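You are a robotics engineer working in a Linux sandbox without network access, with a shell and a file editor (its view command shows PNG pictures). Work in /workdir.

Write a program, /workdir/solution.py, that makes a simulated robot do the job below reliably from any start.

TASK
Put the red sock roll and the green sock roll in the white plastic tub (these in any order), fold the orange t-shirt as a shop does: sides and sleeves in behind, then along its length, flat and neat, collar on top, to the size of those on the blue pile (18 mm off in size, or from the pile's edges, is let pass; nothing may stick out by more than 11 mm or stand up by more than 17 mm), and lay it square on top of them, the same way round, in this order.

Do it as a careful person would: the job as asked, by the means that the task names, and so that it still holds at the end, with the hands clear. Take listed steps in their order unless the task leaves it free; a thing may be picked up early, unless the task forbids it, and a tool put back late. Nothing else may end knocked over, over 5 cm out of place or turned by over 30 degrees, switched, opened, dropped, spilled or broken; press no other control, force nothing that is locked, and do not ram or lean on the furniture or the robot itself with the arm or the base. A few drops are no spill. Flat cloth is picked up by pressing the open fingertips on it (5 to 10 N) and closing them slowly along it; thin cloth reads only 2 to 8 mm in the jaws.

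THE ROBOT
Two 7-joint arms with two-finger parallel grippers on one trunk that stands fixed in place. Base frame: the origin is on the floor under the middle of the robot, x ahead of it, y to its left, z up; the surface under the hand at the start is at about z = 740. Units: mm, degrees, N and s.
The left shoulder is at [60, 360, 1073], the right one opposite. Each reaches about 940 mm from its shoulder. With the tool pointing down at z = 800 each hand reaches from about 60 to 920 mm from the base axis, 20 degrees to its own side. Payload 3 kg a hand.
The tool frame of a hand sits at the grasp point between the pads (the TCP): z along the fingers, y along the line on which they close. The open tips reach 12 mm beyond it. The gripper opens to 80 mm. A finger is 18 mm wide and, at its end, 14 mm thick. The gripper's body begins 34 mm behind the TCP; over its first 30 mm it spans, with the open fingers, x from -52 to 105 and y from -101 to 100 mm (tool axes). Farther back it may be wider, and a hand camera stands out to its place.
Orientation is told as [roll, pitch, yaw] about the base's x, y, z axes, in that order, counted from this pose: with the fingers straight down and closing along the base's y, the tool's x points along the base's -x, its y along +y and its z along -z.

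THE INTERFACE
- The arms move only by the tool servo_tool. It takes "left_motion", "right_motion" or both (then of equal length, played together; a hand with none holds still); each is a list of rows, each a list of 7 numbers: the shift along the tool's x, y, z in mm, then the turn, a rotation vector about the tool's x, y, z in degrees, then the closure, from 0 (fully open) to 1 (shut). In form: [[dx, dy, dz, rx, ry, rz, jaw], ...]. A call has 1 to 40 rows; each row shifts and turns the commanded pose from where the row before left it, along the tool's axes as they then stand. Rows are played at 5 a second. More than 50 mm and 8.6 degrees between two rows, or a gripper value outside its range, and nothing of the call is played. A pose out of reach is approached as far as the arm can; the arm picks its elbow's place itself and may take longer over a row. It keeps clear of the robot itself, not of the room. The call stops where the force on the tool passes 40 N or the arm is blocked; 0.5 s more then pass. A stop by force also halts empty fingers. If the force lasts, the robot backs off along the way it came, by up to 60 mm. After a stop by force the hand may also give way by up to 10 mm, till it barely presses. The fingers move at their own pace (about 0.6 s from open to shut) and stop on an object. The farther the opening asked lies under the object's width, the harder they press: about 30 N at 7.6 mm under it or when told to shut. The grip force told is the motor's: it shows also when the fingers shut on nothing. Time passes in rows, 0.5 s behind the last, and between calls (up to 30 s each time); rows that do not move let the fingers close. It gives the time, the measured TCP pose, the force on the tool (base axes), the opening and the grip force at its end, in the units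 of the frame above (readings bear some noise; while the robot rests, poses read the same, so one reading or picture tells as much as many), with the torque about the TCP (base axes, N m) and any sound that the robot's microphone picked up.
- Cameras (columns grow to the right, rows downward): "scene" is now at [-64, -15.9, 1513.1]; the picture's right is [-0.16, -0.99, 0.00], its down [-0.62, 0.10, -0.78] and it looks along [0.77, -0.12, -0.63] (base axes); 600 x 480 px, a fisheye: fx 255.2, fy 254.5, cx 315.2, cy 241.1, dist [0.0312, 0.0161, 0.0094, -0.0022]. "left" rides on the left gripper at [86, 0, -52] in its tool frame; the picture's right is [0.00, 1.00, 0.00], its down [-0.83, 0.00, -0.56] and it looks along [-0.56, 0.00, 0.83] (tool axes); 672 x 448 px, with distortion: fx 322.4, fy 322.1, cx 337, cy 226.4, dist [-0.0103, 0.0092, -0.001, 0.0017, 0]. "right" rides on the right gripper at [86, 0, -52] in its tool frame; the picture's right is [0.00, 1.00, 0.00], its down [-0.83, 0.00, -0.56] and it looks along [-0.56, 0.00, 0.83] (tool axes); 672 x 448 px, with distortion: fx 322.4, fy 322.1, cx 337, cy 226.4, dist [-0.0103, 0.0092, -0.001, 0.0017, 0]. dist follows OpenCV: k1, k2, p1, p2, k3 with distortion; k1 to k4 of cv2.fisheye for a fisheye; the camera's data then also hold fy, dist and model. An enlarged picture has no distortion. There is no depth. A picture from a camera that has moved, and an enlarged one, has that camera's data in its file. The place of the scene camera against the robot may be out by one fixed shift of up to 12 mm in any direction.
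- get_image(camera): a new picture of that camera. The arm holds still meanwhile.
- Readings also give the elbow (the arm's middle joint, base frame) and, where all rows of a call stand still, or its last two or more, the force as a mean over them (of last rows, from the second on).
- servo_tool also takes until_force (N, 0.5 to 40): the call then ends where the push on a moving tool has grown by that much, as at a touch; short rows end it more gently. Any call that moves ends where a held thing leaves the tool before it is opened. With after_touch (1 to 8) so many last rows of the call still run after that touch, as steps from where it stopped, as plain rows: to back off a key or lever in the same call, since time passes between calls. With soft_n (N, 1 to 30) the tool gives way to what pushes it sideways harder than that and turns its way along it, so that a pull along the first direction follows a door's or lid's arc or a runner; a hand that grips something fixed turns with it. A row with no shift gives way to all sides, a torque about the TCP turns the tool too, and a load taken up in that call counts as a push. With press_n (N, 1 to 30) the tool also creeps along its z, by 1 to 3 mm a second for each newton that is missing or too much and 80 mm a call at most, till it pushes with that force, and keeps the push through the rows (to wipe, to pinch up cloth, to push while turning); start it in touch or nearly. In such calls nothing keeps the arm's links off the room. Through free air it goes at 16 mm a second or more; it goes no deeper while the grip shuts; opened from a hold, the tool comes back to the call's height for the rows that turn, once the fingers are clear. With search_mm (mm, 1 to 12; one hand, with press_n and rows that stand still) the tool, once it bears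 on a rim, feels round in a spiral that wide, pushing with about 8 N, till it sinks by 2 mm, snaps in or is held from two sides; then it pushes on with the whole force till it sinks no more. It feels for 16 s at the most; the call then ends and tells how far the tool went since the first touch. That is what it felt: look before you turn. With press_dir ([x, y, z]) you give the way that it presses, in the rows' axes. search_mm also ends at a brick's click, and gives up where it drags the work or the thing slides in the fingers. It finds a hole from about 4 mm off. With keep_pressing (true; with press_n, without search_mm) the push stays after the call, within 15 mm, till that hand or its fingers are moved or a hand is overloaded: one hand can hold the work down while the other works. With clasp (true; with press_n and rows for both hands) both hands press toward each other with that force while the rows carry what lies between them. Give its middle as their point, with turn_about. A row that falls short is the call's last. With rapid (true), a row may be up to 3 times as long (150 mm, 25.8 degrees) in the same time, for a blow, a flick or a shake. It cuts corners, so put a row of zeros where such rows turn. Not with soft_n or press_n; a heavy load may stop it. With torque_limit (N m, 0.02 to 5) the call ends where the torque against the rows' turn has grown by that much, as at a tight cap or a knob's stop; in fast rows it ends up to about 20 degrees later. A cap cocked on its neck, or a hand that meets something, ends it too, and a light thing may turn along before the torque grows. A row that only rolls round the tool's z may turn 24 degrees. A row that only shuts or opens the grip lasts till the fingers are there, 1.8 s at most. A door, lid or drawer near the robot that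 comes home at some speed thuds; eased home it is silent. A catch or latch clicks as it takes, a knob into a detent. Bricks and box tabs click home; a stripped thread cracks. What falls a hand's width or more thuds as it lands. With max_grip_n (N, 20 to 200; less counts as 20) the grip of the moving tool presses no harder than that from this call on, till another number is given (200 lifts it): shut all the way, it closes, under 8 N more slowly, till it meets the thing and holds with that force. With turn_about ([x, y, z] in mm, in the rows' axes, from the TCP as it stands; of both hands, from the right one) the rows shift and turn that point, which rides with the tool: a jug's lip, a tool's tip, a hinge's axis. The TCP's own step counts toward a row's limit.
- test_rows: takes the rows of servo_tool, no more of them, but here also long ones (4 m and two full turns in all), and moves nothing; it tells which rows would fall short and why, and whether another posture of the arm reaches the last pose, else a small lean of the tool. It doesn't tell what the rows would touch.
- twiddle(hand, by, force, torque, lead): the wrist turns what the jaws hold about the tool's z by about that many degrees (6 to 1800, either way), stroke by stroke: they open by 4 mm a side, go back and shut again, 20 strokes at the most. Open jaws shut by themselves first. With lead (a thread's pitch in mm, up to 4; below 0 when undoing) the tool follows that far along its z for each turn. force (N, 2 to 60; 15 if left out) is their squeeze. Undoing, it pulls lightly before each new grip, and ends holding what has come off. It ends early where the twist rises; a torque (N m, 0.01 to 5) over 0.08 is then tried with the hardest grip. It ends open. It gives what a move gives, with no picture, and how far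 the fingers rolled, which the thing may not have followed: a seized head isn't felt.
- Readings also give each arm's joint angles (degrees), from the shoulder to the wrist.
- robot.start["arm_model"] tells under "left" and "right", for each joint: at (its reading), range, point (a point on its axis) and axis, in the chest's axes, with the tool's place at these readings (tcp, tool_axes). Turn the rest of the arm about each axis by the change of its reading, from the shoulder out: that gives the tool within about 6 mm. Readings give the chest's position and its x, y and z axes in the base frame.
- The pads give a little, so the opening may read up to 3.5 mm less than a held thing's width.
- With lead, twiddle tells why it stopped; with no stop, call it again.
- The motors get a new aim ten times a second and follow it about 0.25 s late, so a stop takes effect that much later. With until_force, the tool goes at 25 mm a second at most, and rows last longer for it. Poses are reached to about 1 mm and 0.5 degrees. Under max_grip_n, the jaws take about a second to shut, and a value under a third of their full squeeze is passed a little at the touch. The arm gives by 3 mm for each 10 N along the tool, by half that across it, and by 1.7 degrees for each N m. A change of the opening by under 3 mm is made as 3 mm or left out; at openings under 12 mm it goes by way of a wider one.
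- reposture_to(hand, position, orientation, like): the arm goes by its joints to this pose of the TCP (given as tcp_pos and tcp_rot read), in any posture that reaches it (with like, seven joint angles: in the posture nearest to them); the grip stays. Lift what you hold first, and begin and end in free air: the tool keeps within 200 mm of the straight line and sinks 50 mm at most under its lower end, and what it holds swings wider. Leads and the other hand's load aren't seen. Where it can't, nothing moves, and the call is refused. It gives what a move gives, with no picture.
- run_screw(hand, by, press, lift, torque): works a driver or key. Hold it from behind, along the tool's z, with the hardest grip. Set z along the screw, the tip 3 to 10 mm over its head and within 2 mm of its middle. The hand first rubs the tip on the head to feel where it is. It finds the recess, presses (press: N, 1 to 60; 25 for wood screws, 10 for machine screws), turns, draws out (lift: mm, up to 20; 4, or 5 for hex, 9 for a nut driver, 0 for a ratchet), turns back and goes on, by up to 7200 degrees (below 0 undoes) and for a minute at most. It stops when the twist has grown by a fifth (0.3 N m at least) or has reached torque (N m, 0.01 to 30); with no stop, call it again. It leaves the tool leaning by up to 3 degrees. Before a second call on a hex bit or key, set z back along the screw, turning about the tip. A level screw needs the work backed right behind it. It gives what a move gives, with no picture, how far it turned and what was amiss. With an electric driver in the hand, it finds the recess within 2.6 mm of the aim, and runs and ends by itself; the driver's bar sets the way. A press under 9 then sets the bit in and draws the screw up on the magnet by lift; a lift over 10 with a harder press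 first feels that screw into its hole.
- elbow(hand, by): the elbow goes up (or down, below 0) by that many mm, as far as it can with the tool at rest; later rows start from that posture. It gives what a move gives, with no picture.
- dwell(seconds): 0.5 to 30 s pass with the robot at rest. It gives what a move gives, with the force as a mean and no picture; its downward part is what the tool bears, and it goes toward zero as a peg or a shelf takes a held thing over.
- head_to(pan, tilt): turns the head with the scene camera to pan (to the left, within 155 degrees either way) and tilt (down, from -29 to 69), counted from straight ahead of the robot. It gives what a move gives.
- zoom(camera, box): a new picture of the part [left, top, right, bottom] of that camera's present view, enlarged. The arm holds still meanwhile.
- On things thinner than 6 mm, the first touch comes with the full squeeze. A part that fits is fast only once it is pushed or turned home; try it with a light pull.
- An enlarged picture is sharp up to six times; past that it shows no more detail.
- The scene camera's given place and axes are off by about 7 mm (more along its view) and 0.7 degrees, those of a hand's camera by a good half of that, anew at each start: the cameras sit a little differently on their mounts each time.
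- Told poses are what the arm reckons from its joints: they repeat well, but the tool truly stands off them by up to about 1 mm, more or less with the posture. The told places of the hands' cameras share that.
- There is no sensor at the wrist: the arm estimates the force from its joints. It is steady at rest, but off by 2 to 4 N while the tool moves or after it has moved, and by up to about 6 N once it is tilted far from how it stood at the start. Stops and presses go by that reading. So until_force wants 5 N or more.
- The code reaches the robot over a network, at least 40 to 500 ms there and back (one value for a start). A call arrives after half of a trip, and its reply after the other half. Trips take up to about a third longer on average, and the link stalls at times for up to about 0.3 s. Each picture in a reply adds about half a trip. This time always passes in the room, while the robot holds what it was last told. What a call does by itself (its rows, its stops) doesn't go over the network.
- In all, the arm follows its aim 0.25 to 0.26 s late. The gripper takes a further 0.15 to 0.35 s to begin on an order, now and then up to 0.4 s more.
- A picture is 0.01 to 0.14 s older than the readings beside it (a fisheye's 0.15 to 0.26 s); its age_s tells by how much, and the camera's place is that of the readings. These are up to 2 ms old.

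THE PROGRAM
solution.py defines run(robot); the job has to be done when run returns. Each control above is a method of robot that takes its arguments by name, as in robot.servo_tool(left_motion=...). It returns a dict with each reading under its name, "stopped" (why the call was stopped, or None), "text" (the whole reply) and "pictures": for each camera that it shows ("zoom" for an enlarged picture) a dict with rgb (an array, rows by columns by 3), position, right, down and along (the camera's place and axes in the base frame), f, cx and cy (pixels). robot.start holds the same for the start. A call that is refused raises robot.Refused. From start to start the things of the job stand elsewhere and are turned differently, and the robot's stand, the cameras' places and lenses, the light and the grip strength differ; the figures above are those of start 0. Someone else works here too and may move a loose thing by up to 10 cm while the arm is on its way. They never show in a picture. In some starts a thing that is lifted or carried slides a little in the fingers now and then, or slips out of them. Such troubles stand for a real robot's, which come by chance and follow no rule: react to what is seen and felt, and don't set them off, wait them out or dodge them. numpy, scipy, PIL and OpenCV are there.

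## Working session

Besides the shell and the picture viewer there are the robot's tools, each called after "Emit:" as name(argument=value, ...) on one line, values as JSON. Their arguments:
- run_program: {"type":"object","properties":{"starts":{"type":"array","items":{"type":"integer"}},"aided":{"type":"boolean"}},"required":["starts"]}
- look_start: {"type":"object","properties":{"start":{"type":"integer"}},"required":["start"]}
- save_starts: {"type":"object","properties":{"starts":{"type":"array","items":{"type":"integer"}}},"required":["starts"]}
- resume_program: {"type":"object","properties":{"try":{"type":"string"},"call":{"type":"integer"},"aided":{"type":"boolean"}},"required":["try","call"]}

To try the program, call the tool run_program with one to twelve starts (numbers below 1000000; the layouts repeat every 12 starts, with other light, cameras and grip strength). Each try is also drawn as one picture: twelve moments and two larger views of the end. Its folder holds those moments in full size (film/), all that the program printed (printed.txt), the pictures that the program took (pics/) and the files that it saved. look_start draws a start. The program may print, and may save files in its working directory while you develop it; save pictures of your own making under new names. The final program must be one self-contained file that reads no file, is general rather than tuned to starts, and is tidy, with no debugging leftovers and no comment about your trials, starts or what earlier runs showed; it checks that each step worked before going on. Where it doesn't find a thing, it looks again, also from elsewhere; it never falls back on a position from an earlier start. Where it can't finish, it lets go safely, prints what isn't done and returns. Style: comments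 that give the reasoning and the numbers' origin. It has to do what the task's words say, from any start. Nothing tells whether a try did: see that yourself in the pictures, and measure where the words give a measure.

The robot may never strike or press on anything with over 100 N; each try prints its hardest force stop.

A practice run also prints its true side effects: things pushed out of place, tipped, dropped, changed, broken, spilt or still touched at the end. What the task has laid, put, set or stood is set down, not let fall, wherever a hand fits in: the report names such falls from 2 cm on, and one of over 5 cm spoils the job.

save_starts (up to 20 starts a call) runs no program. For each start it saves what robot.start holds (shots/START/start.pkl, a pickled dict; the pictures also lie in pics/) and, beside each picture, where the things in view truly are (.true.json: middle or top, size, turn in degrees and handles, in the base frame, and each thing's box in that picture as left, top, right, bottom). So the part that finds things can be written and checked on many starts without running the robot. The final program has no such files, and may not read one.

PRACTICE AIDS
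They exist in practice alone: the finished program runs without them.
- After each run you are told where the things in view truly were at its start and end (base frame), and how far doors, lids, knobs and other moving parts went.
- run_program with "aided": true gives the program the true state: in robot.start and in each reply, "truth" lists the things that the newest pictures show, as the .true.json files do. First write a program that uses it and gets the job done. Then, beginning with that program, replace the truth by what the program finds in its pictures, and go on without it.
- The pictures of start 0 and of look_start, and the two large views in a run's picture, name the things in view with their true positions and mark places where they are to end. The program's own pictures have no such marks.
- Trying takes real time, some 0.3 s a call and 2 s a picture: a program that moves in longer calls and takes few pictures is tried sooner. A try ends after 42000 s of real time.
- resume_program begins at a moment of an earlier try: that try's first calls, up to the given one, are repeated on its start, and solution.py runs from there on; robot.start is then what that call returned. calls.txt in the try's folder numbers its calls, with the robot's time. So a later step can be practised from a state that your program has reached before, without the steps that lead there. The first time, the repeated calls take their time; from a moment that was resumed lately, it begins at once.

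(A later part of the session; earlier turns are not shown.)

View /workdir/view/a.png

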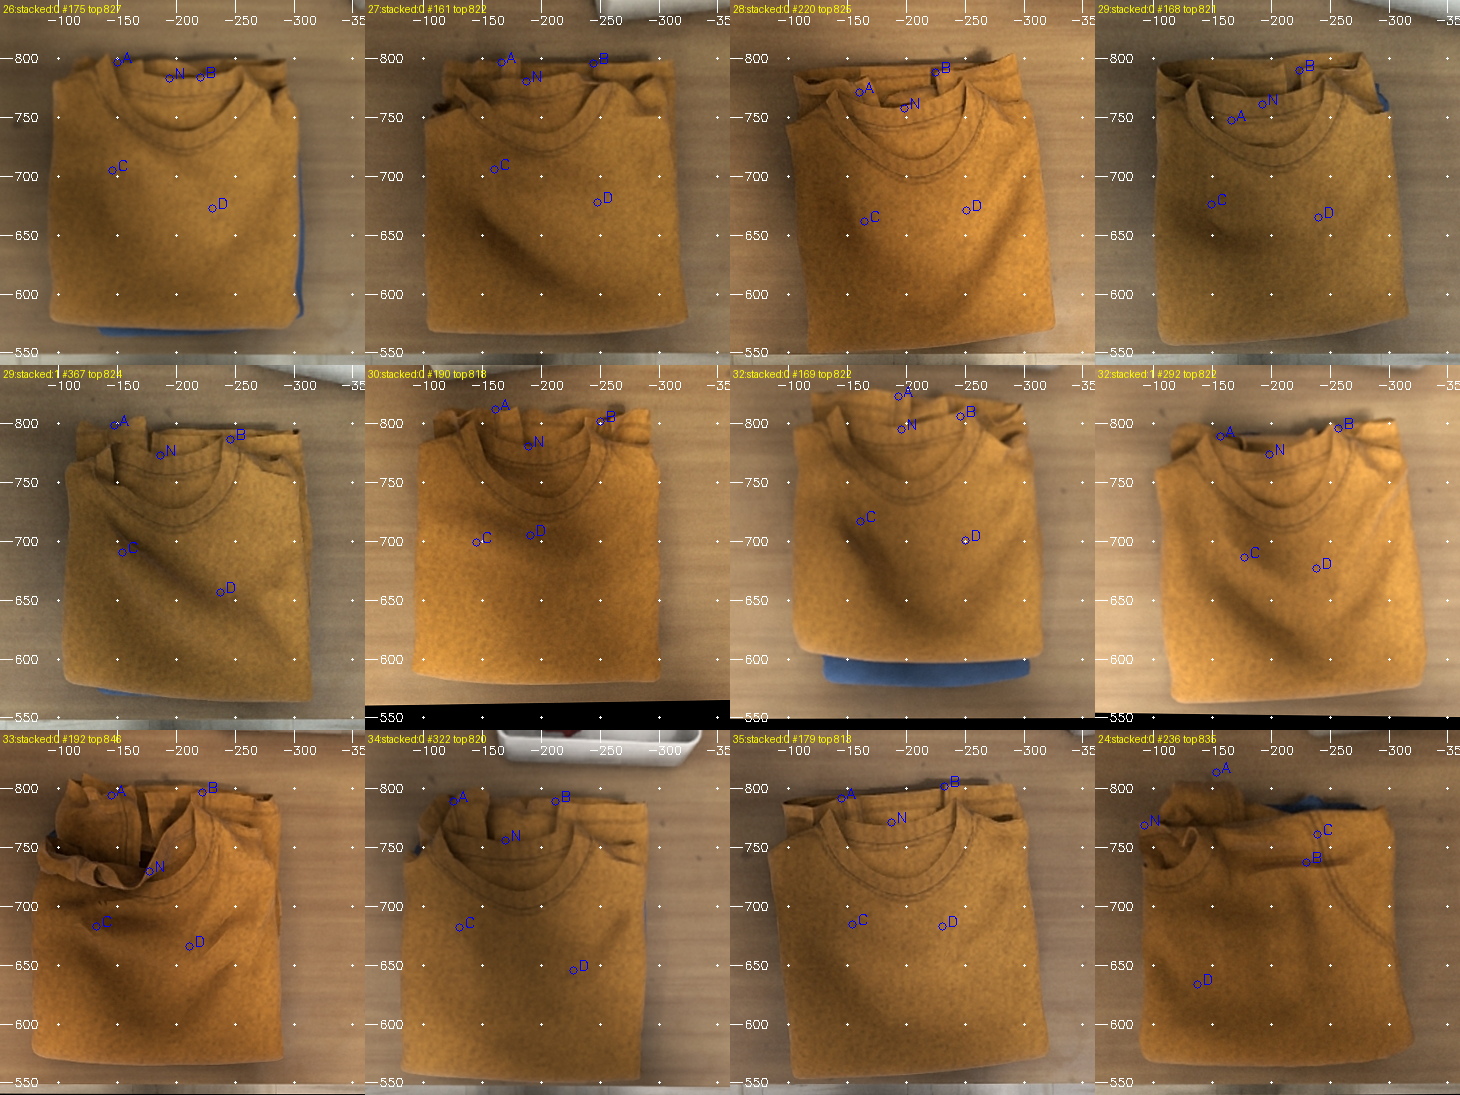

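```bash
cd /workdir && wc -l src/*.py && cat src/i_fold.py
```

```text
    76 src/a_head.py
   197 src/b_arms.py
   117 src/base0.py
   257 src/c_vision.py
   169 src/d_cell.py
   139 src/e_socks.py
   152 src/f_outline.py
   114 src/g_cloth.py
   232 src/h_open.py
   308 src/i_fold.py
    97 src/j_run.py
    64 src/spy.py
     1 src/starts.py
     3 src/state.py
    16 src/x1.py
    49 src/x10.py
    47 src/x11.py
    23 src/x12.py
    37 src/x13.py
    29 src/x14.py
    50 src/x15.py
    78 src/x16.py
    38 src/x17.py
    56 src/x18.py
    61 src/x19.py
    19 src/x2.py
   114 src/x20.py
    57 src/x21.py
    36 src/x3.py
    58 src/x4.py
    32 src/x5.py
    43 src/x6.py
    45 src/x7.py
    47 src/x8.py
    74 src/x9.py
  2935 total


# ---------------------------------------------------------------- folding
# The shirt lies face down along the table, collar to the right, with its far side folded in.
# The near side is folded in too, then the hem is laid on the shoulders, so the sleeves stay flat.
# Held by both corners of its open end, the packet cannot come undone: it is turned over onto the pile.

WIDTH = PILE_SIZE[1] - 4                      # of the strip, which spreads a little when it is doubled
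CREASES = WIDTH - 10                          # from fold to fold; their rounds add the rest
INSET = 18.0                                  # the near fold lies this far inside the table's edge
LOOP = 9.0                                    # cloth that goes into the round of a fold
SIDE_PINCH, SIDE_DEPTH = 30.0, 12.0           # an edge is pinched with one finger just outside of it
SIDE_HEIGHT, HEM_HEIGHT = 28.0, 34.0          # the tips let go this high, just clear of the layers below
HEM_PINCH = 36.0                              # wide enough for the hem and the side that is folded on it
HEM_SHORT = 26.0                              # the shoulders slope, so the hem stays this far from the collar's tips
# The task lets 18 mm pass in size and 11 mm stick out. A picture measures a size to about 3 mm.
SIZE_PLAY, STICK_OUT = 16.0, 12.0

# From the arm model, for two hands one behind the other: the least distance at which the arms pass each
# other; by the hand that is the far one, its turn and the near one's turn and lean; postures with elbows out.
APART = 178.0
STANCE = {"left": (0.0, 0.0, 20.0), "right": (8.0, -6.0, 27.0)}
FAR_POSTURE, NEAR_POSTURE = [10, 40, 10, 88, -20, 40, -160], [0, 10, 0, 145, -25, -5, 25]
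CANT = 3.0                                    # brings one finger down to the table while the other is on the cloth


def fold_near_side(cell, sight, top, hem):
    """Draw the shirt in by its near cuff and hem corner, and lay that side over.

    Each hand gathers the edge into a ridge that runs along the fold, which unfolds when it is let go.
    """
    span = (60.0, LENGTH - 20)
    fold = top.at(np.c_[sight.edge(top, 1, *span), span])
    lie = Lie(fold[0], bearing(fold[1] - fold[0]))
    grips = {"right": top.at((SIDE_DEPTH + 4 - CUFF[0][0], CUFF[0][1] + 3)), "left": hem.at((SIDE_DEPTH - HALF_WIDTH, LENGTH - 11))}
    for grip in grips.values():               # the outer finger has to come down on the table
        grip[0] = max(grip[0], cell.front + 5 + SIDE_PINCH / 2)
    aside, down = (dict(zip(grips, v)) for v in lie.pattern(list(grips.values())).T)
    flap = {h: -aside[h] - SIDE_PINCH / 2 - CREASES for h in HANDS}   # from the fold to the inner finger
    note("far fold", top.pattern(fold[0]), hem.pattern(fold[1]), lie, flap["right"], flap["left"], grips["right"])
    if not (110 < flap["right"] < 185 and 30 < flap["left"] < 95):
        raise Trouble("the far side is not folded as it should be")
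    pinch(cell, plies=2, **{h: pinch_pose(cell, h, grips[h], lie.turn - 180 * (h == "left"), SIDE_PINCH) for h in HANDS})
    held = {h: cell.arms.at(h) for h in HANDS}

    def at(share, rise, speed):
        return {**{h: pose((cell.front + INSET - flap[h] + share * (2 * flap[h] - LOOP), cell.hem - 11 - down["left"] + down[h]),
                           TABLE + 14 + (SIDE_HEIGHT - 14) * share + rise * (flap[h] - 18), p[3] + 90 - lie.turn, SHUT) for h, p in held.items()}, "speed": speed}

    # The arc stays a tenth inside the circle about the fold, so that the rest of the shirt is not pulled.
    end = canted(at(1, 0, 18), heading(0))
    carry(cell, {h: changed(p, z=TABLE + 14) for h, p in held.items()}, at(0, 0, 26), at(0.12, 0.55, 30), at(0.5, 0.85, 30),
          canted(at(0.85, 0.55, 30), heading(0), 0.5), end, *lay_off(end, heading(0)))


def pinch_end(cell, far, lie, sides, edge, opening):
    """Pinch both corners of an end of the folded shirt, the hand far behind the other.

    The outer fingers come down that far down the lie. Returns the poses, and how much cloth lies between
    there and the inner fingers. The arms pass each other only with their cameras turned away from each
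    other, if the far hand leans no more than its reach needs and the near one leans back.
    """
    arms, inward = cell.arms, -np.sign(edge)
    asides = np.mean(sides) + np.array([0.5, -0.5]) * max(APART, sides[1] - sides[0] - 36)
    grips = {}
    for hand, aside, turn, least in zip((far, OTHER[far]), asides, STANCE[far], (0.0, STANCE[far][2])):
        spot = lie.at((aside, edge + inward * opening / 2))
        turn += lie.turn - 90
        # A leaning finger touches with its rear corner.
        poses = [touching(pose(spot + min(tilt, 8) * heading(turn), TABLE, turn - 180 * SIDE[hand] * (hand == far), opening,
                               inward * CANT * across(heading(turn)) + tilt * heading(turn))) for tilt in np.arange(least, 36.0)]
        grips[hand] = next((p for p in poses if wrist_distance(hand, p) <= WRIST_REACH - 7), poses[-1])
    ready = {h: changed(p, xy=p[:2] + (0, 150 * SIDE[h]), z=CLEAR + 60) for h, p in grips.items()}
    for hand in sorted(HANDS, key=lambda h: -SIDE[h] * ready[h][1]):
        arms.reposture(hand, ready[hand], FAR_POSTURE if hand == far else NEAR_POSTURE)
    arms.must(ready)
    arms.raise_elbows()
    used = pinch(cell, **grips)
    held = {h: arms.at(h) for h in HANDS}
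    return ({h: changed(p, lean=p[4:6] - inward * CANT * heading(lie.turn)) for h, p in held.items()},
            {h: (opening + used[h]) / 2 for h in HANDS})


def lengthwise(sight):
    """The box round a folded shirt that lies along the table, and a lie at its middle."""
    box = box_round(sight.points, TABLE).turned_like(90.0)
    return box, Lie(box.middle, box.turn)


def shifted(held, before, after, places, **leg):
    """A leg that takes hands, held on a lie before, to places (aside, down, z) on the lie after, turned with it."""
    turn = after.turn - before.turn
    return {**{h: pose(after.at(places[h][:2]), places[h][2], p[3] + turn, SHUT, p[4] * heading(turn) + p[5] * across(heading(turn)))
               for h, p in held.items()}, **leg}


def see_collar(cell, guess, sides_in_view):
    """The lie of the strip's collar end, which the far hand's camera sees past the hem that it holds."""
    sight = Sight(cell.picture("left"), TABLE + 4, cell.front - 20)
    aside, down = guess.pattern(sight.points).T
    tips = np.sort(np.where(np.abs(aside) < 80, down, np.inf))[3] - GRID
    band = aside[(down > tips + 40) & (down < tips + 70) & (np.abs(aside) < 135)]
    if abs(tips) > 150 or (sides_in_view and len(band) < 100):
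        raise Trouble("the collar is out of sight")
    return Lie(guess.at((np.percentile(band, [0.5, 99.5]).mean() if sides_in_view else 0.0, tips)), guess.turn)


def fold_in_half(cell, leeway):
    """Take the hem and lay it on the shoulders."""
    sight = look(cell, "left", cell.hem - 150, TABLE + 8)
    box, lie = lengthwise(sight)
    near, far = (sight.edge(lie, side, -200.0, 220.0) for side in (-1, 1))
    note("strip", box, near, far, far - near, [sight.ends(lie, aside)[1] for aside in range(-80, 81, 20)])
    if (far - near).min() < WIDTH - 30 - leeway or box.width > WIDTH + 30 + leeway or abs(box.length - LENGTH) > 22 + leeway:
        raise Trouble("the sides are not folded as they should be")
    hem = np.median([sight.ends(lie, aside)[1] for aside in range(-80, 81, 20)])
    held, bites = pinch_end(cell, "left", lie, (near[1], far[1]), hem + 2, HEM_PINCH)
    asides = {h: lie.pattern(p[:2])[0] - (near[1] + far[1]) / 2 for h, p in held.items()}
    # The cloth in the pinch unfolds forward when it is let go.
    ends = {h: HEM_SHORT + bites[h] - 2 for h in HANDS}

    def at(collar, back, height, speed):
        return shifted(held, lie, collar, {h: (asides[h], ends[h] + back, TABLE + height) for h in HANDS}, speed=speed)

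    # Lifted high and to the left, the hem draws the strip along, which makes room for the pile.
    collar = Lie((cell.front + INSET + WIDTH / 2 - 2, -5.0), 90.0)
    first = {**{h: changed(p, z=TABLE + 30) for h, p in held.items()}, "speed": 16}
    held["right"][4] = min(held["right"][4] + 5, 32.0)    # higher up, the near hand needs more lean to pass the far arm
    # On a low arch the stiff strip would push its own collar along.
    carry(cell, first, at(collar, 290, 100, 34), at(collar, 300, 200, 34), at(collar, 215, 205, 38), at(collar, 120, 178, 38))
    collar = see_collar(cell, collar, True)
    note("collar", collar)
    carry(cell, at(collar, 45, 115, 34))
    collar = see_collar(cell, collar, False)
    note("collar", collar)
    forward = -heading(collar.turn)
    end = canted(at(collar, 0, HEM_HEIGHT, 18), forward)
    carry(cell, canted(at(collar, 10, 66, 26), forward, 0.55), end, *lay_off(end, forward))
    cell.rest()
    return collar


def check_packet(sight, box, leeway):
    """The folded shirt has the pile's size, and nothing sticks out of it."""
    sides = sight.sides(box)
    usual = np.median(sides, axis=1)
    out, notch = (np.array([box.length, box.width] * 2) / 2 - usual).max(), (usual - sides.min(1)).max()
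    note("neat", box, usual[0] + usual[2], usual[1] + usual[3], out, notch)
    if np.abs(np.subtract((box.length, box.width), PILE_SIZE)).max() > SIZE_PLAY + leeway:
        raise Trouble("the shirt is not folded to the pile's size")
    # The neck is a notch of 18 mm, and the shoulders slope by more.
    if out > STICK_OUT + leeway or notch > 26 + leeway:
        raise Trouble("the folded shirt's edges are not straight")


def see_packet(cell, collar):
    sight = Sight(cell.view_down("left", collar.at((0.0, 70.0)), TABLE + 40), TABLE + 12, cell.front - 20)
    return sight, *lengthwise(sight)


# ---------------------------------------------------------------- stacking

ROOM = 90.0                                   # between the pile and the packet's open end, for the hands
END_PINCH, END_FROM = 54.0, 17.0              # from a shoulder's edge to well onto the hem, to catch all layers
END_HEIGHT = 29.0                             # above the pile, just clear of the packet's lower half
# Let go, the packet settles some mm back and to the right, and a little turned to the left.
LAY_ON, LAY_LEFT, LAY_TURN = 5.0, 7.0, -1.5
PAT_FORCE = 20.0                              # lowers a bulge by 6 to 12 mm for good
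STAND_UP = 17.0                               # from the task


def bring_pile(cell, collar):
    """Push the pile to within the left hand's reach, but leave room for the hands at the packet's open end."""
    cell.travel(left=cell.parked("left"))
    pile = cell.find("pile", "right")
    goal = pile.moved((min(pile.middle[0], cell.front + 155), collar.origin[1] - ROOM - pile.width / 2), 3.0)
    cell.move_pile("pile", goal, 16.0)
    picture = cell.view_down("right", cell.boxes["pile"].middle, pile.top + 40)
    pile = cell.find("pile", "right", picture)
    ends = [collar_at(picture, pile.top, pile.moved(pile.middle, pile.turn + turn)) for turn in (0, 180)]
    note("pile", pile, goal, *ends)
    if ends[1] > ends[0]:
        print("The shirt will not lie the same way round: the pile's collars point toward the robot.")
    cell.rest()


def left_behind(cell, hand, lie, spot):
    """Whether the hand's camera sees cloth on the table just outside of the spot that it has lifted."""
    picture = cell.picture(hand)
    flat = lie.at(lie.pattern(spot) + np.mgrid[-6:37:3.0, -22:0:3.0].reshape(2, -1).T * (SIDE[hand], 1))
    columns, rows = project(picture, np.c_[flat, np.full(len(flat), TABLE + 3)])
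    share = map_coordinates(coloured(picture, "orange"), [rows, columns], order=1).mean()
    note("behind", share)
    return share > 0.15


def turn_onto_pile(cell, collar):
    """Take the packet by the corners of its open end, and turn it over onto the pile."""
    for deeper in (0.0, 14.0, None):
        if deeper is None:
            raise Trouble("the shoulders do not come up with the hem")
        sight, box, lie = see_packet(cell, collar)
        near, far = (sight.edge(lie, side, -90.0, 90.0) for side in (-1, 1))
        note("packet", box, near, far, far - near, [sight.ends(lie, a) for a in (-85, -57, 0, 57, 85)], lie.pattern(collar.origin))
        tips = lie.pattern(collar.origin)[1] if not deeper else min(sight.ends(lie, aside)[0] for aside in (-57, 57)) - 3
        held, bites = pinch_end(cell, "right", lie, (near[0], far[0]), tips + END_FROM, END_PINCH + deeper)
        middle = lie.at(((near[0] + far[0]) / 2, np.mean([lie.pattern(p[:2])[1] for p in held.values()])))
        asides = {h: Lie(middle, lie.turn).pattern(p[:2])[0] for h, p in held.items()}

        def lifted(xy, turned, height, speed):
            return shifted(held, lie, Lie(xy, lie.turn - turned), {h: (asides[h], 0.0, TABLE + height) for h in HANDS}, speed=speed)

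        # The hands begin to turn as they rise, since the arms would meet higher up.
        onward = heading(lie.turn)
        carry(cell, {**{h: changed(p, z=TABLE + 25) for h, p in held.items()}, "speed": 14}, lifted(middle + 34 * onward, 11, 95, 26))
        if not any([left_behind(cell, h, lie, held[h][:2]) for h in HANDS]):
            break
        back = canted(lifted(middle + (END_PINCH / 2 + 10) * onward, 0, HEM_HEIGHT, 20), -onward, 0.6)
        carry(cell, back, *lay_off(back, -onward))
        cell.rest()
    pile = cell.boxes["pile"]
    goal = Lie(pile.middle, pile.turn + LAY_TURN)
    fold = np.median([sight.ends(lie, aside)[1] for aside in range(-80, 81, 20)])
    reaches = {h: fold - (tips + END_FROM + bites[h]) for h in HANDS}      # from the fold to the inner fingers
    hang = np.mean(list(reaches.values())) + 20
    ends = {h: reaches[h] - PILE_SIZE[0] / 2 + LAY_ON for h in HANDS}
    top = pile.top - TABLE + hang + 22
    note("laying", fold, tips, hang, ends["left"], ends["right"])

    def laying(back, height, speed):
        places = {h: (asides[h] - LAY_LEFT, ends[h] - back * hang, pile.top + max(height * hang, END_HEIGHT)) for h in HANDS}
        return canted(shifted(held, lie, goal, places, speed=speed), heading(goal.turn), 1 - height)

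    # The fold comes down 20 mm short of its place, and is drawn there while the hands still bear most of the weight.
    # The rest of the way is that of a hanging chain that is laid down without sliding.
    carry(cell, lifted(middle + 25 * onward, 33, 170, 32), lifted(middle - 10 * onward, 55, top, 32),
          lifted(goal.at((0.0, -box.length / 2 - 20)), lie.turn - goal.turn, top, 30))
    end = laying(0, 0, 18)
    carry(cell, laying(1.04, 0.97, 20), laying(0.74, 0.86, 30), laying(0.41, 0.65, 30), laying(0.2, 0.43, 30), laying(0.065, 0.24, 24),
          end, *lay_off(end, heading(goal.turn)))
    cell.rest()


def see_stack(cell):
    """A sight of the shirt on the pile, its box, and the pile's box.

    The shirt hides most of the pile, which is taken to have moved just as far as its bare parts ask.
    """
    pile = cell.boxes["pile"]
    picture = cell.view_down("right", pile.middle, pile.top + 40)
    blue = coloured(picture, "blue")
    cloth = np.maximum(blue, cv2.dilate(coloured(picture, "orange"), np.ones((5, 5))))
    bare = points_of(opened((plan(picture, pile.top - 5, blue) > 0.5) & (plan(picture, TABLE + 10, cloth) > 0.5), 3))
    bare = bare[pile.gap(bare) < 130]
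    if len(bare) > 20:
        rim = cv2.convexHull(bare.astype(np.float32))[:, 0]
        by = least_squares(lambda k: np.r_[np.maximum(pile.moved(pile.middle + k[:2], pile.turn + k[2]).gap(rim), 0), k * (0.15, 0.15, 0.4)], np.zeros(3)).x
        pile = cell.boxes["pile"] = pile.moved(pile.middle + by[:2], pile.turn + by[2])
    sight = Sight(picture, pile.top + 14, 0.0)
    box = box_round(sight.points, pile.top).turned_like(pile.turn)
    note("stacked", box, pile, len(bare))
    return sight, box, pile


def check_stack(cell, leeway):
    """The folded shirt lies square on the pile, with its collar on top and at the far end."""
    sight, box, pile = see_stack(cell)
    check_packet(sight, box, leeway)
    beyond = sight.sides(pile).max(1) - np.tile(PILE_SIZE, 2) / 2
    note("square", beyond, box.turn - pile.turn, collar_at(sight.picture, sight.z, box))
    if np.abs(beyond).max() > SIZE_PLAY + leeway or abs(box.turn - pile.turn) > 7 + leeway / 2:
        raise Trouble("the shirt does not lie square on the pile")
    if collar_at(sight.picture, sight.z, box) < FRONT_SEAM and not leeway:
        raise Trouble("the collar does not lie on top")


def pat(cell, spot):
    """Press the shut fingers straight down on a spot of the shirt on the pile. Any stroke would drag it."""
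    arms, pile = cell.arms, cell.boxes["pile"]
    along, aside = np.clip(pile.local(spot), (-95, -80), (95, 80))        # nearer to its edge, it would be squeezed out
    above = pose(Lie(pile.middle, pile.turn).at((-aside, along)), pile.top + 80, pile.turn, SHUT)
    arms.must({"right": above}, {"right": changed(above, z=pile.top + 50), "speed": 30})
    arms.go({"right": changed(above, z=pile.top + 20), "speed": 14})
    arms.go({"right": arms.at("right"), "rows": 6}, press_n=PAT_FORCE)
    arms.must({"right": changed(above, z=pile.top + 45), "speed": 14}, {"right": above})


def pat_flat(cell, *limits):
    """Pat down what stands higher above the pile than each limit in turn. Well folded, the shirt is 22 mm thick."""
    pile = cell.boxes["pile"]
    top = Box(pile.middle, pile.turn, PILE_SIZE[0] - 24, PILE_SIZE[1] - 24, pile.top)
    for limit in (*limits, np.inf):
        # From these places the camera sees all of the shirt ahead of its fingers.
        pictures = [cell.view_down("right", pile.middle + shift, pile.top + 40) for shift in ((-110, -50), (-110, 50), (-65, 0))]
        spots, heights = relief(pictures, top, pile.top)
        if len(spots) < top.length * top.width / 4:
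            raise Trouble("the folded shirt has no even top")
        note("stereo", len(spots) / top.length / top.width, np.percentile(heights, [10, 50, 80, 95, 99.5, 100]), pile.local(spots[np.argmax(heights)]))
        if heights.max() <= limit:
            break
        for _ in range(4):
            if heights.max() > limit:
                near = np.linalg.norm(spots - spots[np.argmax(heights)], axis=1) < 55
                note("pat", heights.max(), pile.local(spots[near & (heights > heights.max() - 2)].mean(0)))
                pat(cell, spots[near & (heights > heights.max() - 2)].mean(0))
                heights[near] = 0.0
    if heights.max() - np.median(heights) > STAND_UP:
        raise Trouble("a part of the folded shirt stands up")
```

```bash
cd /workdir && cat src/j_run.py src/e_socks.py
```

```text
# ---------------------------------------------------------------- the job

ATTEMPTS = 4


def take_off_pile(cell):
    """If the shirt lies on the pile, trail it onto the table to the left. Hung from a corner of its fold, it comes undone."""
    pile = cell.boxes["pile"]
    for _ in range(3):
        try:
            points = look(cell, "right", pile.middle[1], pile.top + 10).points
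        except Trouble:
            return
        points = points[pile.gap(points) < -28]
        if len(points) * GRID ** 2 < 1000:
            return
        spot = points[np.argmax(points @ heading(pile.turn + 135))]
        pinch(cell, plies=2, right=pinch_pose(cell, "right", spot, pile.turn + 90, slack=40.0, level=pile.top))
        last = holding("right", 640, 240, 90)
        carry(cell, {"right": changed(cell.arms.at("right"), z=TABLE + 470), "left": cell.parked("left")},
              holding("right", 690, -20, 450), holding("right", 690, 0, 380), last, *release(last))


def fold_and_stack(cell, leeway):
    """One attempt, from the shirt lying anyhow. Its measures may be off by the leeway beyond what the task lets pass."""
    if "basket" in cell.home:
        take_off_pile(cell)
    else:
        empty_basket(cell)
    make_room(cell)
    fold_near_side(cell, *open_out(cell))
    collar = fold_in_half(cell, leeway)
    check_packet(*see_packet(cell, collar)[:2], leeway + 12)      # the collar still stands out past the hem
    bring_pile(cell, collar)
    turn_onto_pile(cell, collar)
    check_stack(cell, leeway + 4)                                 # patting moves the edges a little
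    pat_flat(cell, 28.0, 30.0, 33.0)
    check_stack(cell, 0.0)
    cell.move_pile("full pile", cell.home["pile"], 30.0)
    pat_flat(cell, 35.0)
    check_stack(cell, 3.0)                                        # the hidden pile's place is now less sure


def stack_shirt(cell):
    for left in reversed(range(ATTEMPTS)):
        try:
            # With no attempt left, a fold that is roughly right is better than none.
            return fold_and_stack(cell, 0.0 if left else 20.0)
        except Trouble as trouble:
            if not left:
                raise
            print("The shirt is taken up again:", trouble)
            let_go(cell)


def put_back(cell):
    """Return what was pushed aside. The task lets 50 mm and 30 degrees pass."""
    def astray(name):
        box, home = cell.boxes[name], cell.home.get(name, cell.boxes[name])
        return np.linalg.norm(box.middle - home.middle) > 38 or abs(wrap(box.turn - home.turn)) > 20

    if astray("basket"):
        cell.move_basket(cell.home["basket"], 28.0)
    if astray("pile"):
        cell.move_pile("full pile", cell.home["pile"], 30.0)
    for name in ("basket", "pile"):
        if astray(name):
            raise Trouble("the %s is out of place" % name)


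def check_socks(cell):
    if len(socks_in_tub(cell, over_tub(cell, "right", OPEN))) < len(SOCKS):
        put_socks_away(cell)


def run(robot):
    cell = Cell(robot)
    try:
        cell.survey()
    except Trouble as trouble:
        print("Nothing is done:", trouble)
        return
    for step, undone in ((put_socks_away, "The sock rolls are not both in the tub"),
                         (stack_shirt, "The shirt does not lie neatly folded on the pile"),
                         (put_back, "What was pushed aside is not all back"),
                         (check_socks, "The sock rolls are not both seen in the tub at the end")):
        try:
            step(cell)
            cell.rest()
        except (Trouble, Lost, robot.Refused) as trouble:
            print("%s: %s" % (undone, trouble))
            try:
                let_go(cell)
            except Trouble:
                cell.arms.go({h: changed(cell.arms.at(h), opening=OPEN) for h in HANDS})


# ---------------------------------------------------------------- socks
# The tub stands at the end of the arm's reach. The hand gets there only leaning outward, and it
# can lean only with its camera on the far side. So a roll is taken across its width with that
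# lean, turned to point away from the robot and set down in one half of the tub.

SOCKS = ("red sock roll", "green sock roll")
SOCK_SLOT = 35.0                              # half a roll and some play from the tub's middle
SOCK_FREE = 60.0                              # a roll is 53 mm wide when the jaws stop squeezing it
SOCK_OFFSET = 6.0                             # gripped this far toward its near end, for reach
SOCK_LEAN = 26.0


def over_tub(cell, hand, opening):
    """Look down into the tub from above its near side, and note where it stands now.

    A held roll hides the lower half of the picture. What is left spans 210 mm of the table, so
    a tub that was moved may take a second look from farther out or in.
    """
    tub = cell.boxes["tub"]
    out = unit(tub.middle - shoulder(hand)[:2])
    for short in (120.0, 60.0, 180.0, 230.0):
        cell.travel(**{hand: pose(tub.middle - short * out, TABLE + 310, bearing(out) - 180 * SIDE[hand], opening, 25 * out)})
        picture = cell.picture(hand)
        seen = find_box(picture, "tub")
        if seen:
            cell.boxes["tub"] = seen
            return picture
    raise Trouble("the tub is out of sight")


def socks_in_tub(cell, picture):
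    """The middles of the rolls that lie in the tub."""
    inside = {}
    for name in SOCKS:
        points = points_of(opened(plan(picture, TABLE + 30, coloured(picture, THINGS[name][0])) > 0.5, 3))
        # A wall or the other roll may hide much of a roll, whose outline has 3000 mm2.
        if len(points) * GRID ** 2 > 500 and cell.boxes["tub"].gap(np.median(points, axis=0)) < -8:
            inside[name] = np.median(points, axis=0)
    return inside


def sock_grip(cell, hand, sock, others):
    """The best grip on a roll, and whether it is across its width. Where that has no room, it is by its ends."""
    pile = cell.boxes["pile"]
    level = pile.top if pile.gap(sock.middle) < 0 else TABLE
    options = []
    for crosswise, opening, cost in ((True, 76.0, 0.0), (True, 64.0, 4.0), (False, OPEN, 25.0)):
        # The camera goes to the side that needs the least winding of the wrist.
        yaw = -100 * SIDE[hand] + wrap(sock.turn + 90 * (not crosswise) + 100 * SIDE[hand], 180)
        for lean in np.arange(SOCK_LEAN, -1.0, -2.0):
            p = reachable(hand, pose(sock.middle + crosswise * SOCK_OFFSET * heading(yaw), level + 15, yaw, opening, -lean * heading(yaw)))
            p[2] = max(p[2], touching(p, level)[2] + 3)
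            # A cant lifts one finger off the roll's middle. The lean is wanted in the tub.
            cant, room = abs(p[4:6] @ across(heading(yaw))), clearance(p, cell.obstacles() + others)
            options.append((cost + 1.5 * cant + 0.4 * (SOCK_LEAN - lean) + 6 * max(0.0, 5 - room), len(options), p, crosswise))
    return min(options)[2:]


def move_sock_aside(cell, hand, others):
    """Set the held roll down where there is room all round it, well within reach and lying along the table."""
    arms, here = cell.arms, cell.arms.at(hand)
    spots = [np.array([cell.front + x, here[1] + y]) for x in (90.0, 160.0) for y in (0.0, -100.0, 100.0, 200.0)]
    spot = max(spots, key=lambda s: min(90.0, *(box.gap(s) for box in cell.obstacles() + others)))
    down = pose(spot, TABLE + 16, 180 * round(here[3] / 180), SHUT)
    arms.must({hand: changed(down, z=CLEAR)}, {hand: changed(down, z=down[2] + 25), "speed": 25})
    arms.go({hand: down, "speed": 8}, until_force=7)
    arms.go({hand: changed(arms.at(hand), opening=OPEN)})
    return spot


def take_sock(cell, hand, name):
    """Take a roll across its width. False if the hand ends empty."""
    arms = cell.arms
    sock = cell.find(name, hand)
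    for _ in range(5):
        yaw = -100 * SIDE[hand] + wrap(sock.turn + 100 * SIDE[hand], 180)
        cell.travel(**{hand: pose(sock.middle + 50 * heading(yaw), TABLE + 125, yaw, OPEN, -12 * heading(yaw))})
        # A last look from close by, in case the roll was moved while the arm was on its way.
        picture = cell.picture(hand)
        again = find_box(picture, name)
        if again is None or np.linalg.norm(again.middle - sock.middle) > 8 or abs(wrap(again.turn - sock.turn, 180)) > 12:
            sock = cell.boxes[name] = again or cell.find(name, hand)
            continue
        other = coloured(picture, THINGS[SOCKS[name == SOCKS[0]]][0]) * unhidden(picture)
        others = [box_round(points_of(patch), again.top) for patch in patches(opened(plan(picture, TABLE + 22, other) > 0.5, 3), 400.0)]
        grip, crosswise = sock_grip(cell, hand, again, others)
        note("sock", again, *others, grip, crosswise)
        arms.must({hand: changed(grip, z=grip[2] + 50)})
        arms.go({hand: grip, "speed": 10}, until_force=10)
        if arms.at(hand)[2] < grip[2] + 8:
            arms.go({hand: changed(arms.at(hand), opening=SHUT)})
        arms.go({hand: changed(arms.at(hand), z=grip[2] + 100), "speed": 30})
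        if not arms.holds(hand) or crosswise:
            return arms.holds(hand)
        cell.boxes[name] = again.moved(move_sock_aside(cell, hand, others), 90.0)
        sock = cell.find(name, hand)
    return False


def set_sock_down(cell, hand, taken):
    """Set the held roll in the half of the tub that is free. Returns without it if it was lost."""
    arms = cell.arms
    over_tub(cell, hand, SHUT)
    tub = cell.boxes["tub"]
    along = heading(tub.turn)
    out = across(along) * np.sign(across(along) @ (tub.middle - shoulder(hand)[:2]))
    slots = [tub.middle + s * SOCK_SLOT * along for s in (-1, 1)]
    slot = max(slots, key=lambda s: min([np.linalg.norm(s - t) for t in taken] or [np.linalg.norm(s - shoulder(hand)[:2])]))
    # The tub is 119 mm wide inside and the roll 64 mm long, so the roll may lie 12 mm short of the middle.
    spot = pose(slot - (12 + SOCK_OFFSET) * out, TABLE + 19, arms.at(hand)[3], SHUT, SOCK_LEAN * out)
    spot[3] += wrap(bearing(-out) - spot[3])
    # With more lean the gripper's body comes down to the rim, and the roll is let go some mm higher.
    spot[2] += max(0.0, tub.top + 2 - body_points(reachable(hand, spot))[:, 2].min())
    arms.must({hand: changed(spot, z=TABLE + 100)}, {hand: changed(spot, z=TABLE + 68), "speed": 20})
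    if arms.holds(hand):
        arms.go({hand: spot, "speed": 8}, until_force=7)
        arms.go({hand: changed(arms.at(hand), opening=SOCK_FREE)})
    arms.must({hand: changed(arms.at(hand), z=CLEAR), "speed": 25})


def put_socks_away(cell, hand="right"):
    cell.find("tub", hand)
    inside = {}
    for attempt in range(8):
        left_out = [name for name in SOCKS if name not in inside]
        if not left_out:
            return
        name = left_out[attempt % len(left_out)]
        try:
            if take_sock(cell, hand, name):
                set_sock_down(cell, hand, list(inside.values()))
        except Trouble as trouble:
            print("socks:", trouble)
        if cell.arms.holds(hand):
            move_sock_aside(cell, hand, [])
        inside = socks_in_tub(cell, over_tub(cell, hand, OPEN))
    raise Trouble("the sock rolls are not both in the tub")
```

```bash
cd /workdir && cat src/a_head.py src/b_arms.py
```

```text
"""Put two sock rolls in the tub, fold the orange t-shirt and lay it on the blue pile."""
import cv2
import numpy as np
from scipy.ndimage import binary_fill_holes, map_coordinates
from scipy.optimize import least_squares
from scipy.spatial.transform import Rotation

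HANDS = ("left", "right")
OTHER = {"left": "right", "right": "left"}
SIDE = {"left": 1.0, "right": -1.0}           # sign of the arm's side along the base's y

TABLE = 740.0                                 # height of the top, from the robot's description
TIPS = 12.0                                   # the finger tips reach this far beyond the TCP
SHUT = 0.0                                    # jaw openings are given in mm throughout
OPEN = 80.0


class Trouble(Exception):
    """A step did not work and there is no safe way to go on with it."""


class Lost(Exception):
    """The shirt is out of reach for good."""


def unit(v):
    v = np.asarray(v, float)
    return v / (np.linalg.norm(v) + 1e-9)


def heading(degrees):
    return np.array([np.cos(np.radians(degrees)), np.sin(np.radians(degrees))])


def bearing(v):
    return float(np.degrees(np.arctan2(v[1], v[0])))


def across(v):
    """The flat vector a quarter turn to the left of v."""
    return np.array([-v[1], v[0]], float)


def wrap(degrees, period=360.0):
    return (degrees + period / 2) % period - period / 2


class Box:
    """An upright box on the table: middle, bearing of its length, length, width, top height."""

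    def __init__(self, middle, turn, length, width, top):
        self.middle, self.turn = np.asarray(middle, float), turn
        self.length, self.width, self.top = length, width, top

    def moved(self, middle, turn):
        return Box(middle, turn, self.length, self.width, self.top)

    def turned_like(self, turn):
        """The same box, with the side that points nearest to that bearing counted as its length."""
        quarters = round((turn - self.turn) / 90)
        sides = (self.width, self.length) if quarters % 2 else (self.length, self.width)
        return Box(self.middle, self.turn + 90 * quarters, *sides, self.top)

    def local(self, points):
        d = np.asarray(points, float)[..., :2] - self.middle
        return d @ heading(self.turn), d @ across(heading(self.turn))

    def gap(self, points):
        """Flat distance of points from the box, below zero inside it."""
        a, b = self.local(points)
        a, b = np.abs(a) - self.length / 2, np.abs(b) - self.width / 2
        return np.hypot(np.maximum(a, 0), np.maximum(b, 0)) + np.minimum(np.maximum(a, b), 0)

    def corners(self):
        a, b = heading(self.turn) * self.length / 2, across(heading(self.turn)) * self.width / 2
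        return self.middle + np.array([a + b, a - b, -a - b, -a + b])


# ---------------------------------------------------------------- arms
# A pose is [x, y, z, yaw, lean x, lean y, opening]. The place is that between the finger tips.
# The fingers point down, are turned by yaw about the vertical, and their tips are then swung by
# the lean (degrees) toward that flat direction. Unlike a rotation matrix this keeps count of
# which way round the wrist is wound. The camera is on the side opposite to heading(yaw).

DOWN = np.diag([-1.0, 1.0, -1.0])             # tool axes with the fingers down and yaw 0
ROW_SHIFT, ROW_TURN = 47.0, 8.3               # just under the limits of a row, 50 mm and 8.6 degrees
# From the arm model: the wrist centre lies 219 mm behind the tips and 88 mm to the side, and is
# 719 mm from the shoulder with the elbow straight. The margin keeps the elbow a little bent.
WRIST_BACK, WRIST_ASIDE, WRIST_REACH = 219.0, 88.0, 706.0


def shoulder(hand):
    return np.array([60.0, 360.0 * SIDE[hand], 1073.0])


def pose(xy, z, yaw=0.0, opening=OPEN, lean=(0.0, 0.0)):
    return np.array([xy[0], xy[1], z, yaw, lean[0], lean[1], opening], float)


def changed(p, xy=None, z=None, yaw=None, opening=None, lean=None):
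    """A copy of pose p with the named parts replaced."""
    return pose(p[:2] if xy is None else xy, p[2] if z is None else z, p[3] if yaw is None else yaw,
                p[6] if opening is None else opening, p[4:6] if lean is None else lean)


def swing(lean):
    return Rotation.from_rotvec([lean[1], -lean[0], 0.0], degrees=True).as_matrix()


def tool_axes(p):
    return swing(p[4:6]) @ Rotation.from_euler("z", p[3], degrees=True).as_matrix() @ DOWN


def tcp(p):
    return p[:3] - TIPS * tool_axes(p)[:, 2]


def drawn_back(p, distance):
    """Pose p, drawn back along its fingers."""
    return np.r_[p[:3] - distance * tool_axes(p)[:, 2], p[3:]]


def touching(p, level=TABLE):
    """Pose p at the height at which the lowest corner of its fingers, 18 by 14 mm, meets the level."""
    axes = tool_axes(p)
    return changed(p, z=level + 9 * abs(axes[2, 0]) + (p[6] / 2 + 14) * abs(axes[2, 1]))


def wrist_distance(hand, p):
    along = tool_axes(p)[:, 2]
    out = p[:3] - WRIST_BACK * along - shoulder(hand)
    return np.linalg.norm(out - WRIST_ASIDE * unit(out - (out @ along) * along))


def reachable(hand, p, front=0.0):
    """Pose p, leaned away from the shoulder as the arm's length needs.

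    It is raised if the gripper's body would then touch the table, which begins at x = front.
    """
    away = unit(p[:2] - shoulder(hand)[:2])
    for extra in range(71):
        q = changed(p, lean=p[4:6] + extra * away)
        if wrist_distance(hand, q) <= WRIST_REACH:
            body = body_points(q)
            return changed(q, z=q[2] + TABLE + 4 - body[body[:, 0] > front - 25, 2].min(initial=TABLE + 4))
    raise Trouble("the %s hand cannot reach %s" % (hand, np.round(p[:3])))


def yaw_fits(hand, xy, yaw):
    """The last joint turns 209 degrees one way and 119 the other, counted from the arm's plane."""
    turn = (yaw - bearing(np.asarray(xy) - shoulder(hand)[:2])) * SIDE[hand]
    return -197.0 < turn < 107.0


# The underside of the gripper's body and of its camera, in the tool's axes.
BODY = np.array([(x, y, -34.0) for x in (-34, 0, 34) for y in np.linspace(-101, 101, 9)]
                + [(-52, y, -50.0) for y in (-40, 0, 40)]
                + [(x, y, -34.0) for x in (65, 85, 105) for y in (-25, 0, 25)])


def body_points(p):
    return tcp(p) + BODY @ tool_axes(p).T


def clearance(p, boxes):
    """Least distance of the hand, but for its tips, from the table and from the boxes on it."""
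    fingers = [(x, s * (p[6] / 2 + d), z) for x in (-10, 10) for s in (-1, 1) for d, z in ((16, 0.0), (32, -22.0))]
    points = tcp(p) + np.vstack([BODY, fingers]) @ tool_axes(p).T
    least = points[:, 2].min() - TABLE
    for box in boxes:
        least = min(least, np.maximum(box.gap(points), points[:, 2] - box.top).min())
    return least


class Arms:
    """Moves both hands through poses given in the base frame."""

    def __init__(self, robot):
        self.robot = robot
        self.now = robot.start
        self.front = 0.0                      # x of the table's front edge, once it is known
        self.yaw = {h: 0.0 for h in HANDS}
        self.opening = {h: min(self.width(h), OPEN) for h in HANDS}

    def width(self, hand):
        return self.now[hand + "_width"]

    def force(self, hand):
        return np.array(self.now[hand + "_ft_force"], float)

    def holds(self, hand):
        """Cloth reads 2 to 8 mm in shut jaws, empty ones read 0."""
        return self.opening[hand] == SHUT and self.width(hand) > 0.8

    def at(self, hand):
        """The measured pose, with the opening last asked for."""
        axes = Rotation.from_euler("xyz", self.now[hand + "_tcp_rot"], degrees=True).as_matrix() @ DOWN
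        lean = unit(axes[:2, 2]) * np.degrees(np.arccos(np.clip(-axes[2, 2], -1, 1)))
        yaw = bearing((swing(lean).T @ axes @ DOWN)[:2, 0])
        yaw = self.yaw[hand] + wrap(yaw - self.yaw[hand])
        return np.array([*(self.now[hand + "_tcp_pos"] + TIPS * axes[:, 2]), yaw, *lean, self.opening[hand]])

    def _rows(self, hand, poses):
        rows, last = [], self.at(hand)
        for p in poses:
            axes = tool_axes(last)
            turn = Rotation.from_matrix(axes.T @ tool_axes(p)).as_rotvec(degrees=True)
            rows.append([float(v) for v in (*(axes.T @ (tcp(p) - tcp(last))), *turn, np.clip(1 - p[6] / OPEN, 0, 1))])
            last = p
        return rows

    def _leg(self, begin, end, rows, speed):
        """Equal steps for all hands from one set of poses to the next, each within a row's limits."""
        for hand in begin:
            rows = max(rows, int(np.ceil(np.linalg.norm(end[hand][:3] - begin[hand][:3]) / speed)))
        while True:
            steps = {}
            for hand in begin:
                line = [begin[hand] + (end[hand] - begin[hand]) * k / rows for k in range(rows + 1)]
                steps[hand] = [line[0]] + [reachable(hand, p, self.front) for p in line[1:]]
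            turn = max(np.degrees(Rotation.from_matrix(tool_axes(p).T @ tool_axes(q)).magnitude())
                       for s in steps.values() for p, q in zip(s, s[1:]))
            wound = max(abs(end[h][3] - begin[h][3]) / rows for h in begin)
            if max(turn, wound) <= ROW_TURN or rows > 60:
                return {hand: s[1:] for hand, s in steps.items()}
            rows += 1

    def go(self, *legs, **options):
        """Play legs, each {hand: pose} with an optional "speed" (mm a row) or least number of "rows".

        A hand that a leg does not name stays where it is. Returns False if a call was cut short.
        """
        hands = [h for h in HANDS if any(h in leg for leg in legs)]
        path = {h: [] for h in hands}
        last = {h: self.at(h) for h in hands}
        for leg in legs:
            end = {h: leg.get(h, last[h]) for h in hands}
            steps = self._leg(last, end, leg.get("rows", 1), leg.get("speed", ROW_SHIFT))
            for hand in hands:
                path[hand] += steps[hand]
                last[hand] = steps[hand][-1]
        for k in range(0, len(path[hands[0]]), 40):
            part = {h: path[h][k:k + 40] for h in hands}
            try:
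                self.now = self.robot.servo_tool(**{h + "_motion": self._rows(h, part[h]) for h in hands}, **options)
            except self.robot.Refused as refusal:
                raise Trouble("a move was refused: %s" % refusal) from None
            off = {h: np.linalg.norm([tcp(p) - self.now[h + "_tcp_pos"] for p in part[h]], axis=1) for h in hands}
            cut = bool(self.now["stopped"]) or "out of reach" in self.now["text"]
            reached = int(np.argmin(sum(off.values()))) if cut else -1
            for hand in hands:
                self.yaw[hand], self.opening[hand] = part[hand][reached][3], round(part[hand][reached][6], 3)
            if cut:
                return False
        return True

    def must(self, *legs, **options):
        if not self.go(*legs, **options):
            raise Trouble("a move was cut short: %s" % (self.now["stopped"] or "out of reach"))

    def reposture(self, hand, p, like):
        """Take an empty hand through free air to pose p, in the posture nearest to those joint angles."""
        angles = Rotation.from_matrix(tool_axes(p) @ DOWN).as_euler("xyz", degrees=True)
        try:
            self.now = self.robot.reposture_to(hand=hand, position=tcp(p).tolist(), orientation=angles.tolist(), like=like)
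            self.yaw[hand] = p[3]
        except self.robot.Refused:
            self.must({hand: changed(p, opening=self.opening[hand])})

    def raise_elbows(self, hands=HANDS):
        """The elbows drift from move to move. At their highest they leave the most room between the arms."""
        for hand in hands:
            self.now = self.robot.elbow(hand=hand, by=200)
```

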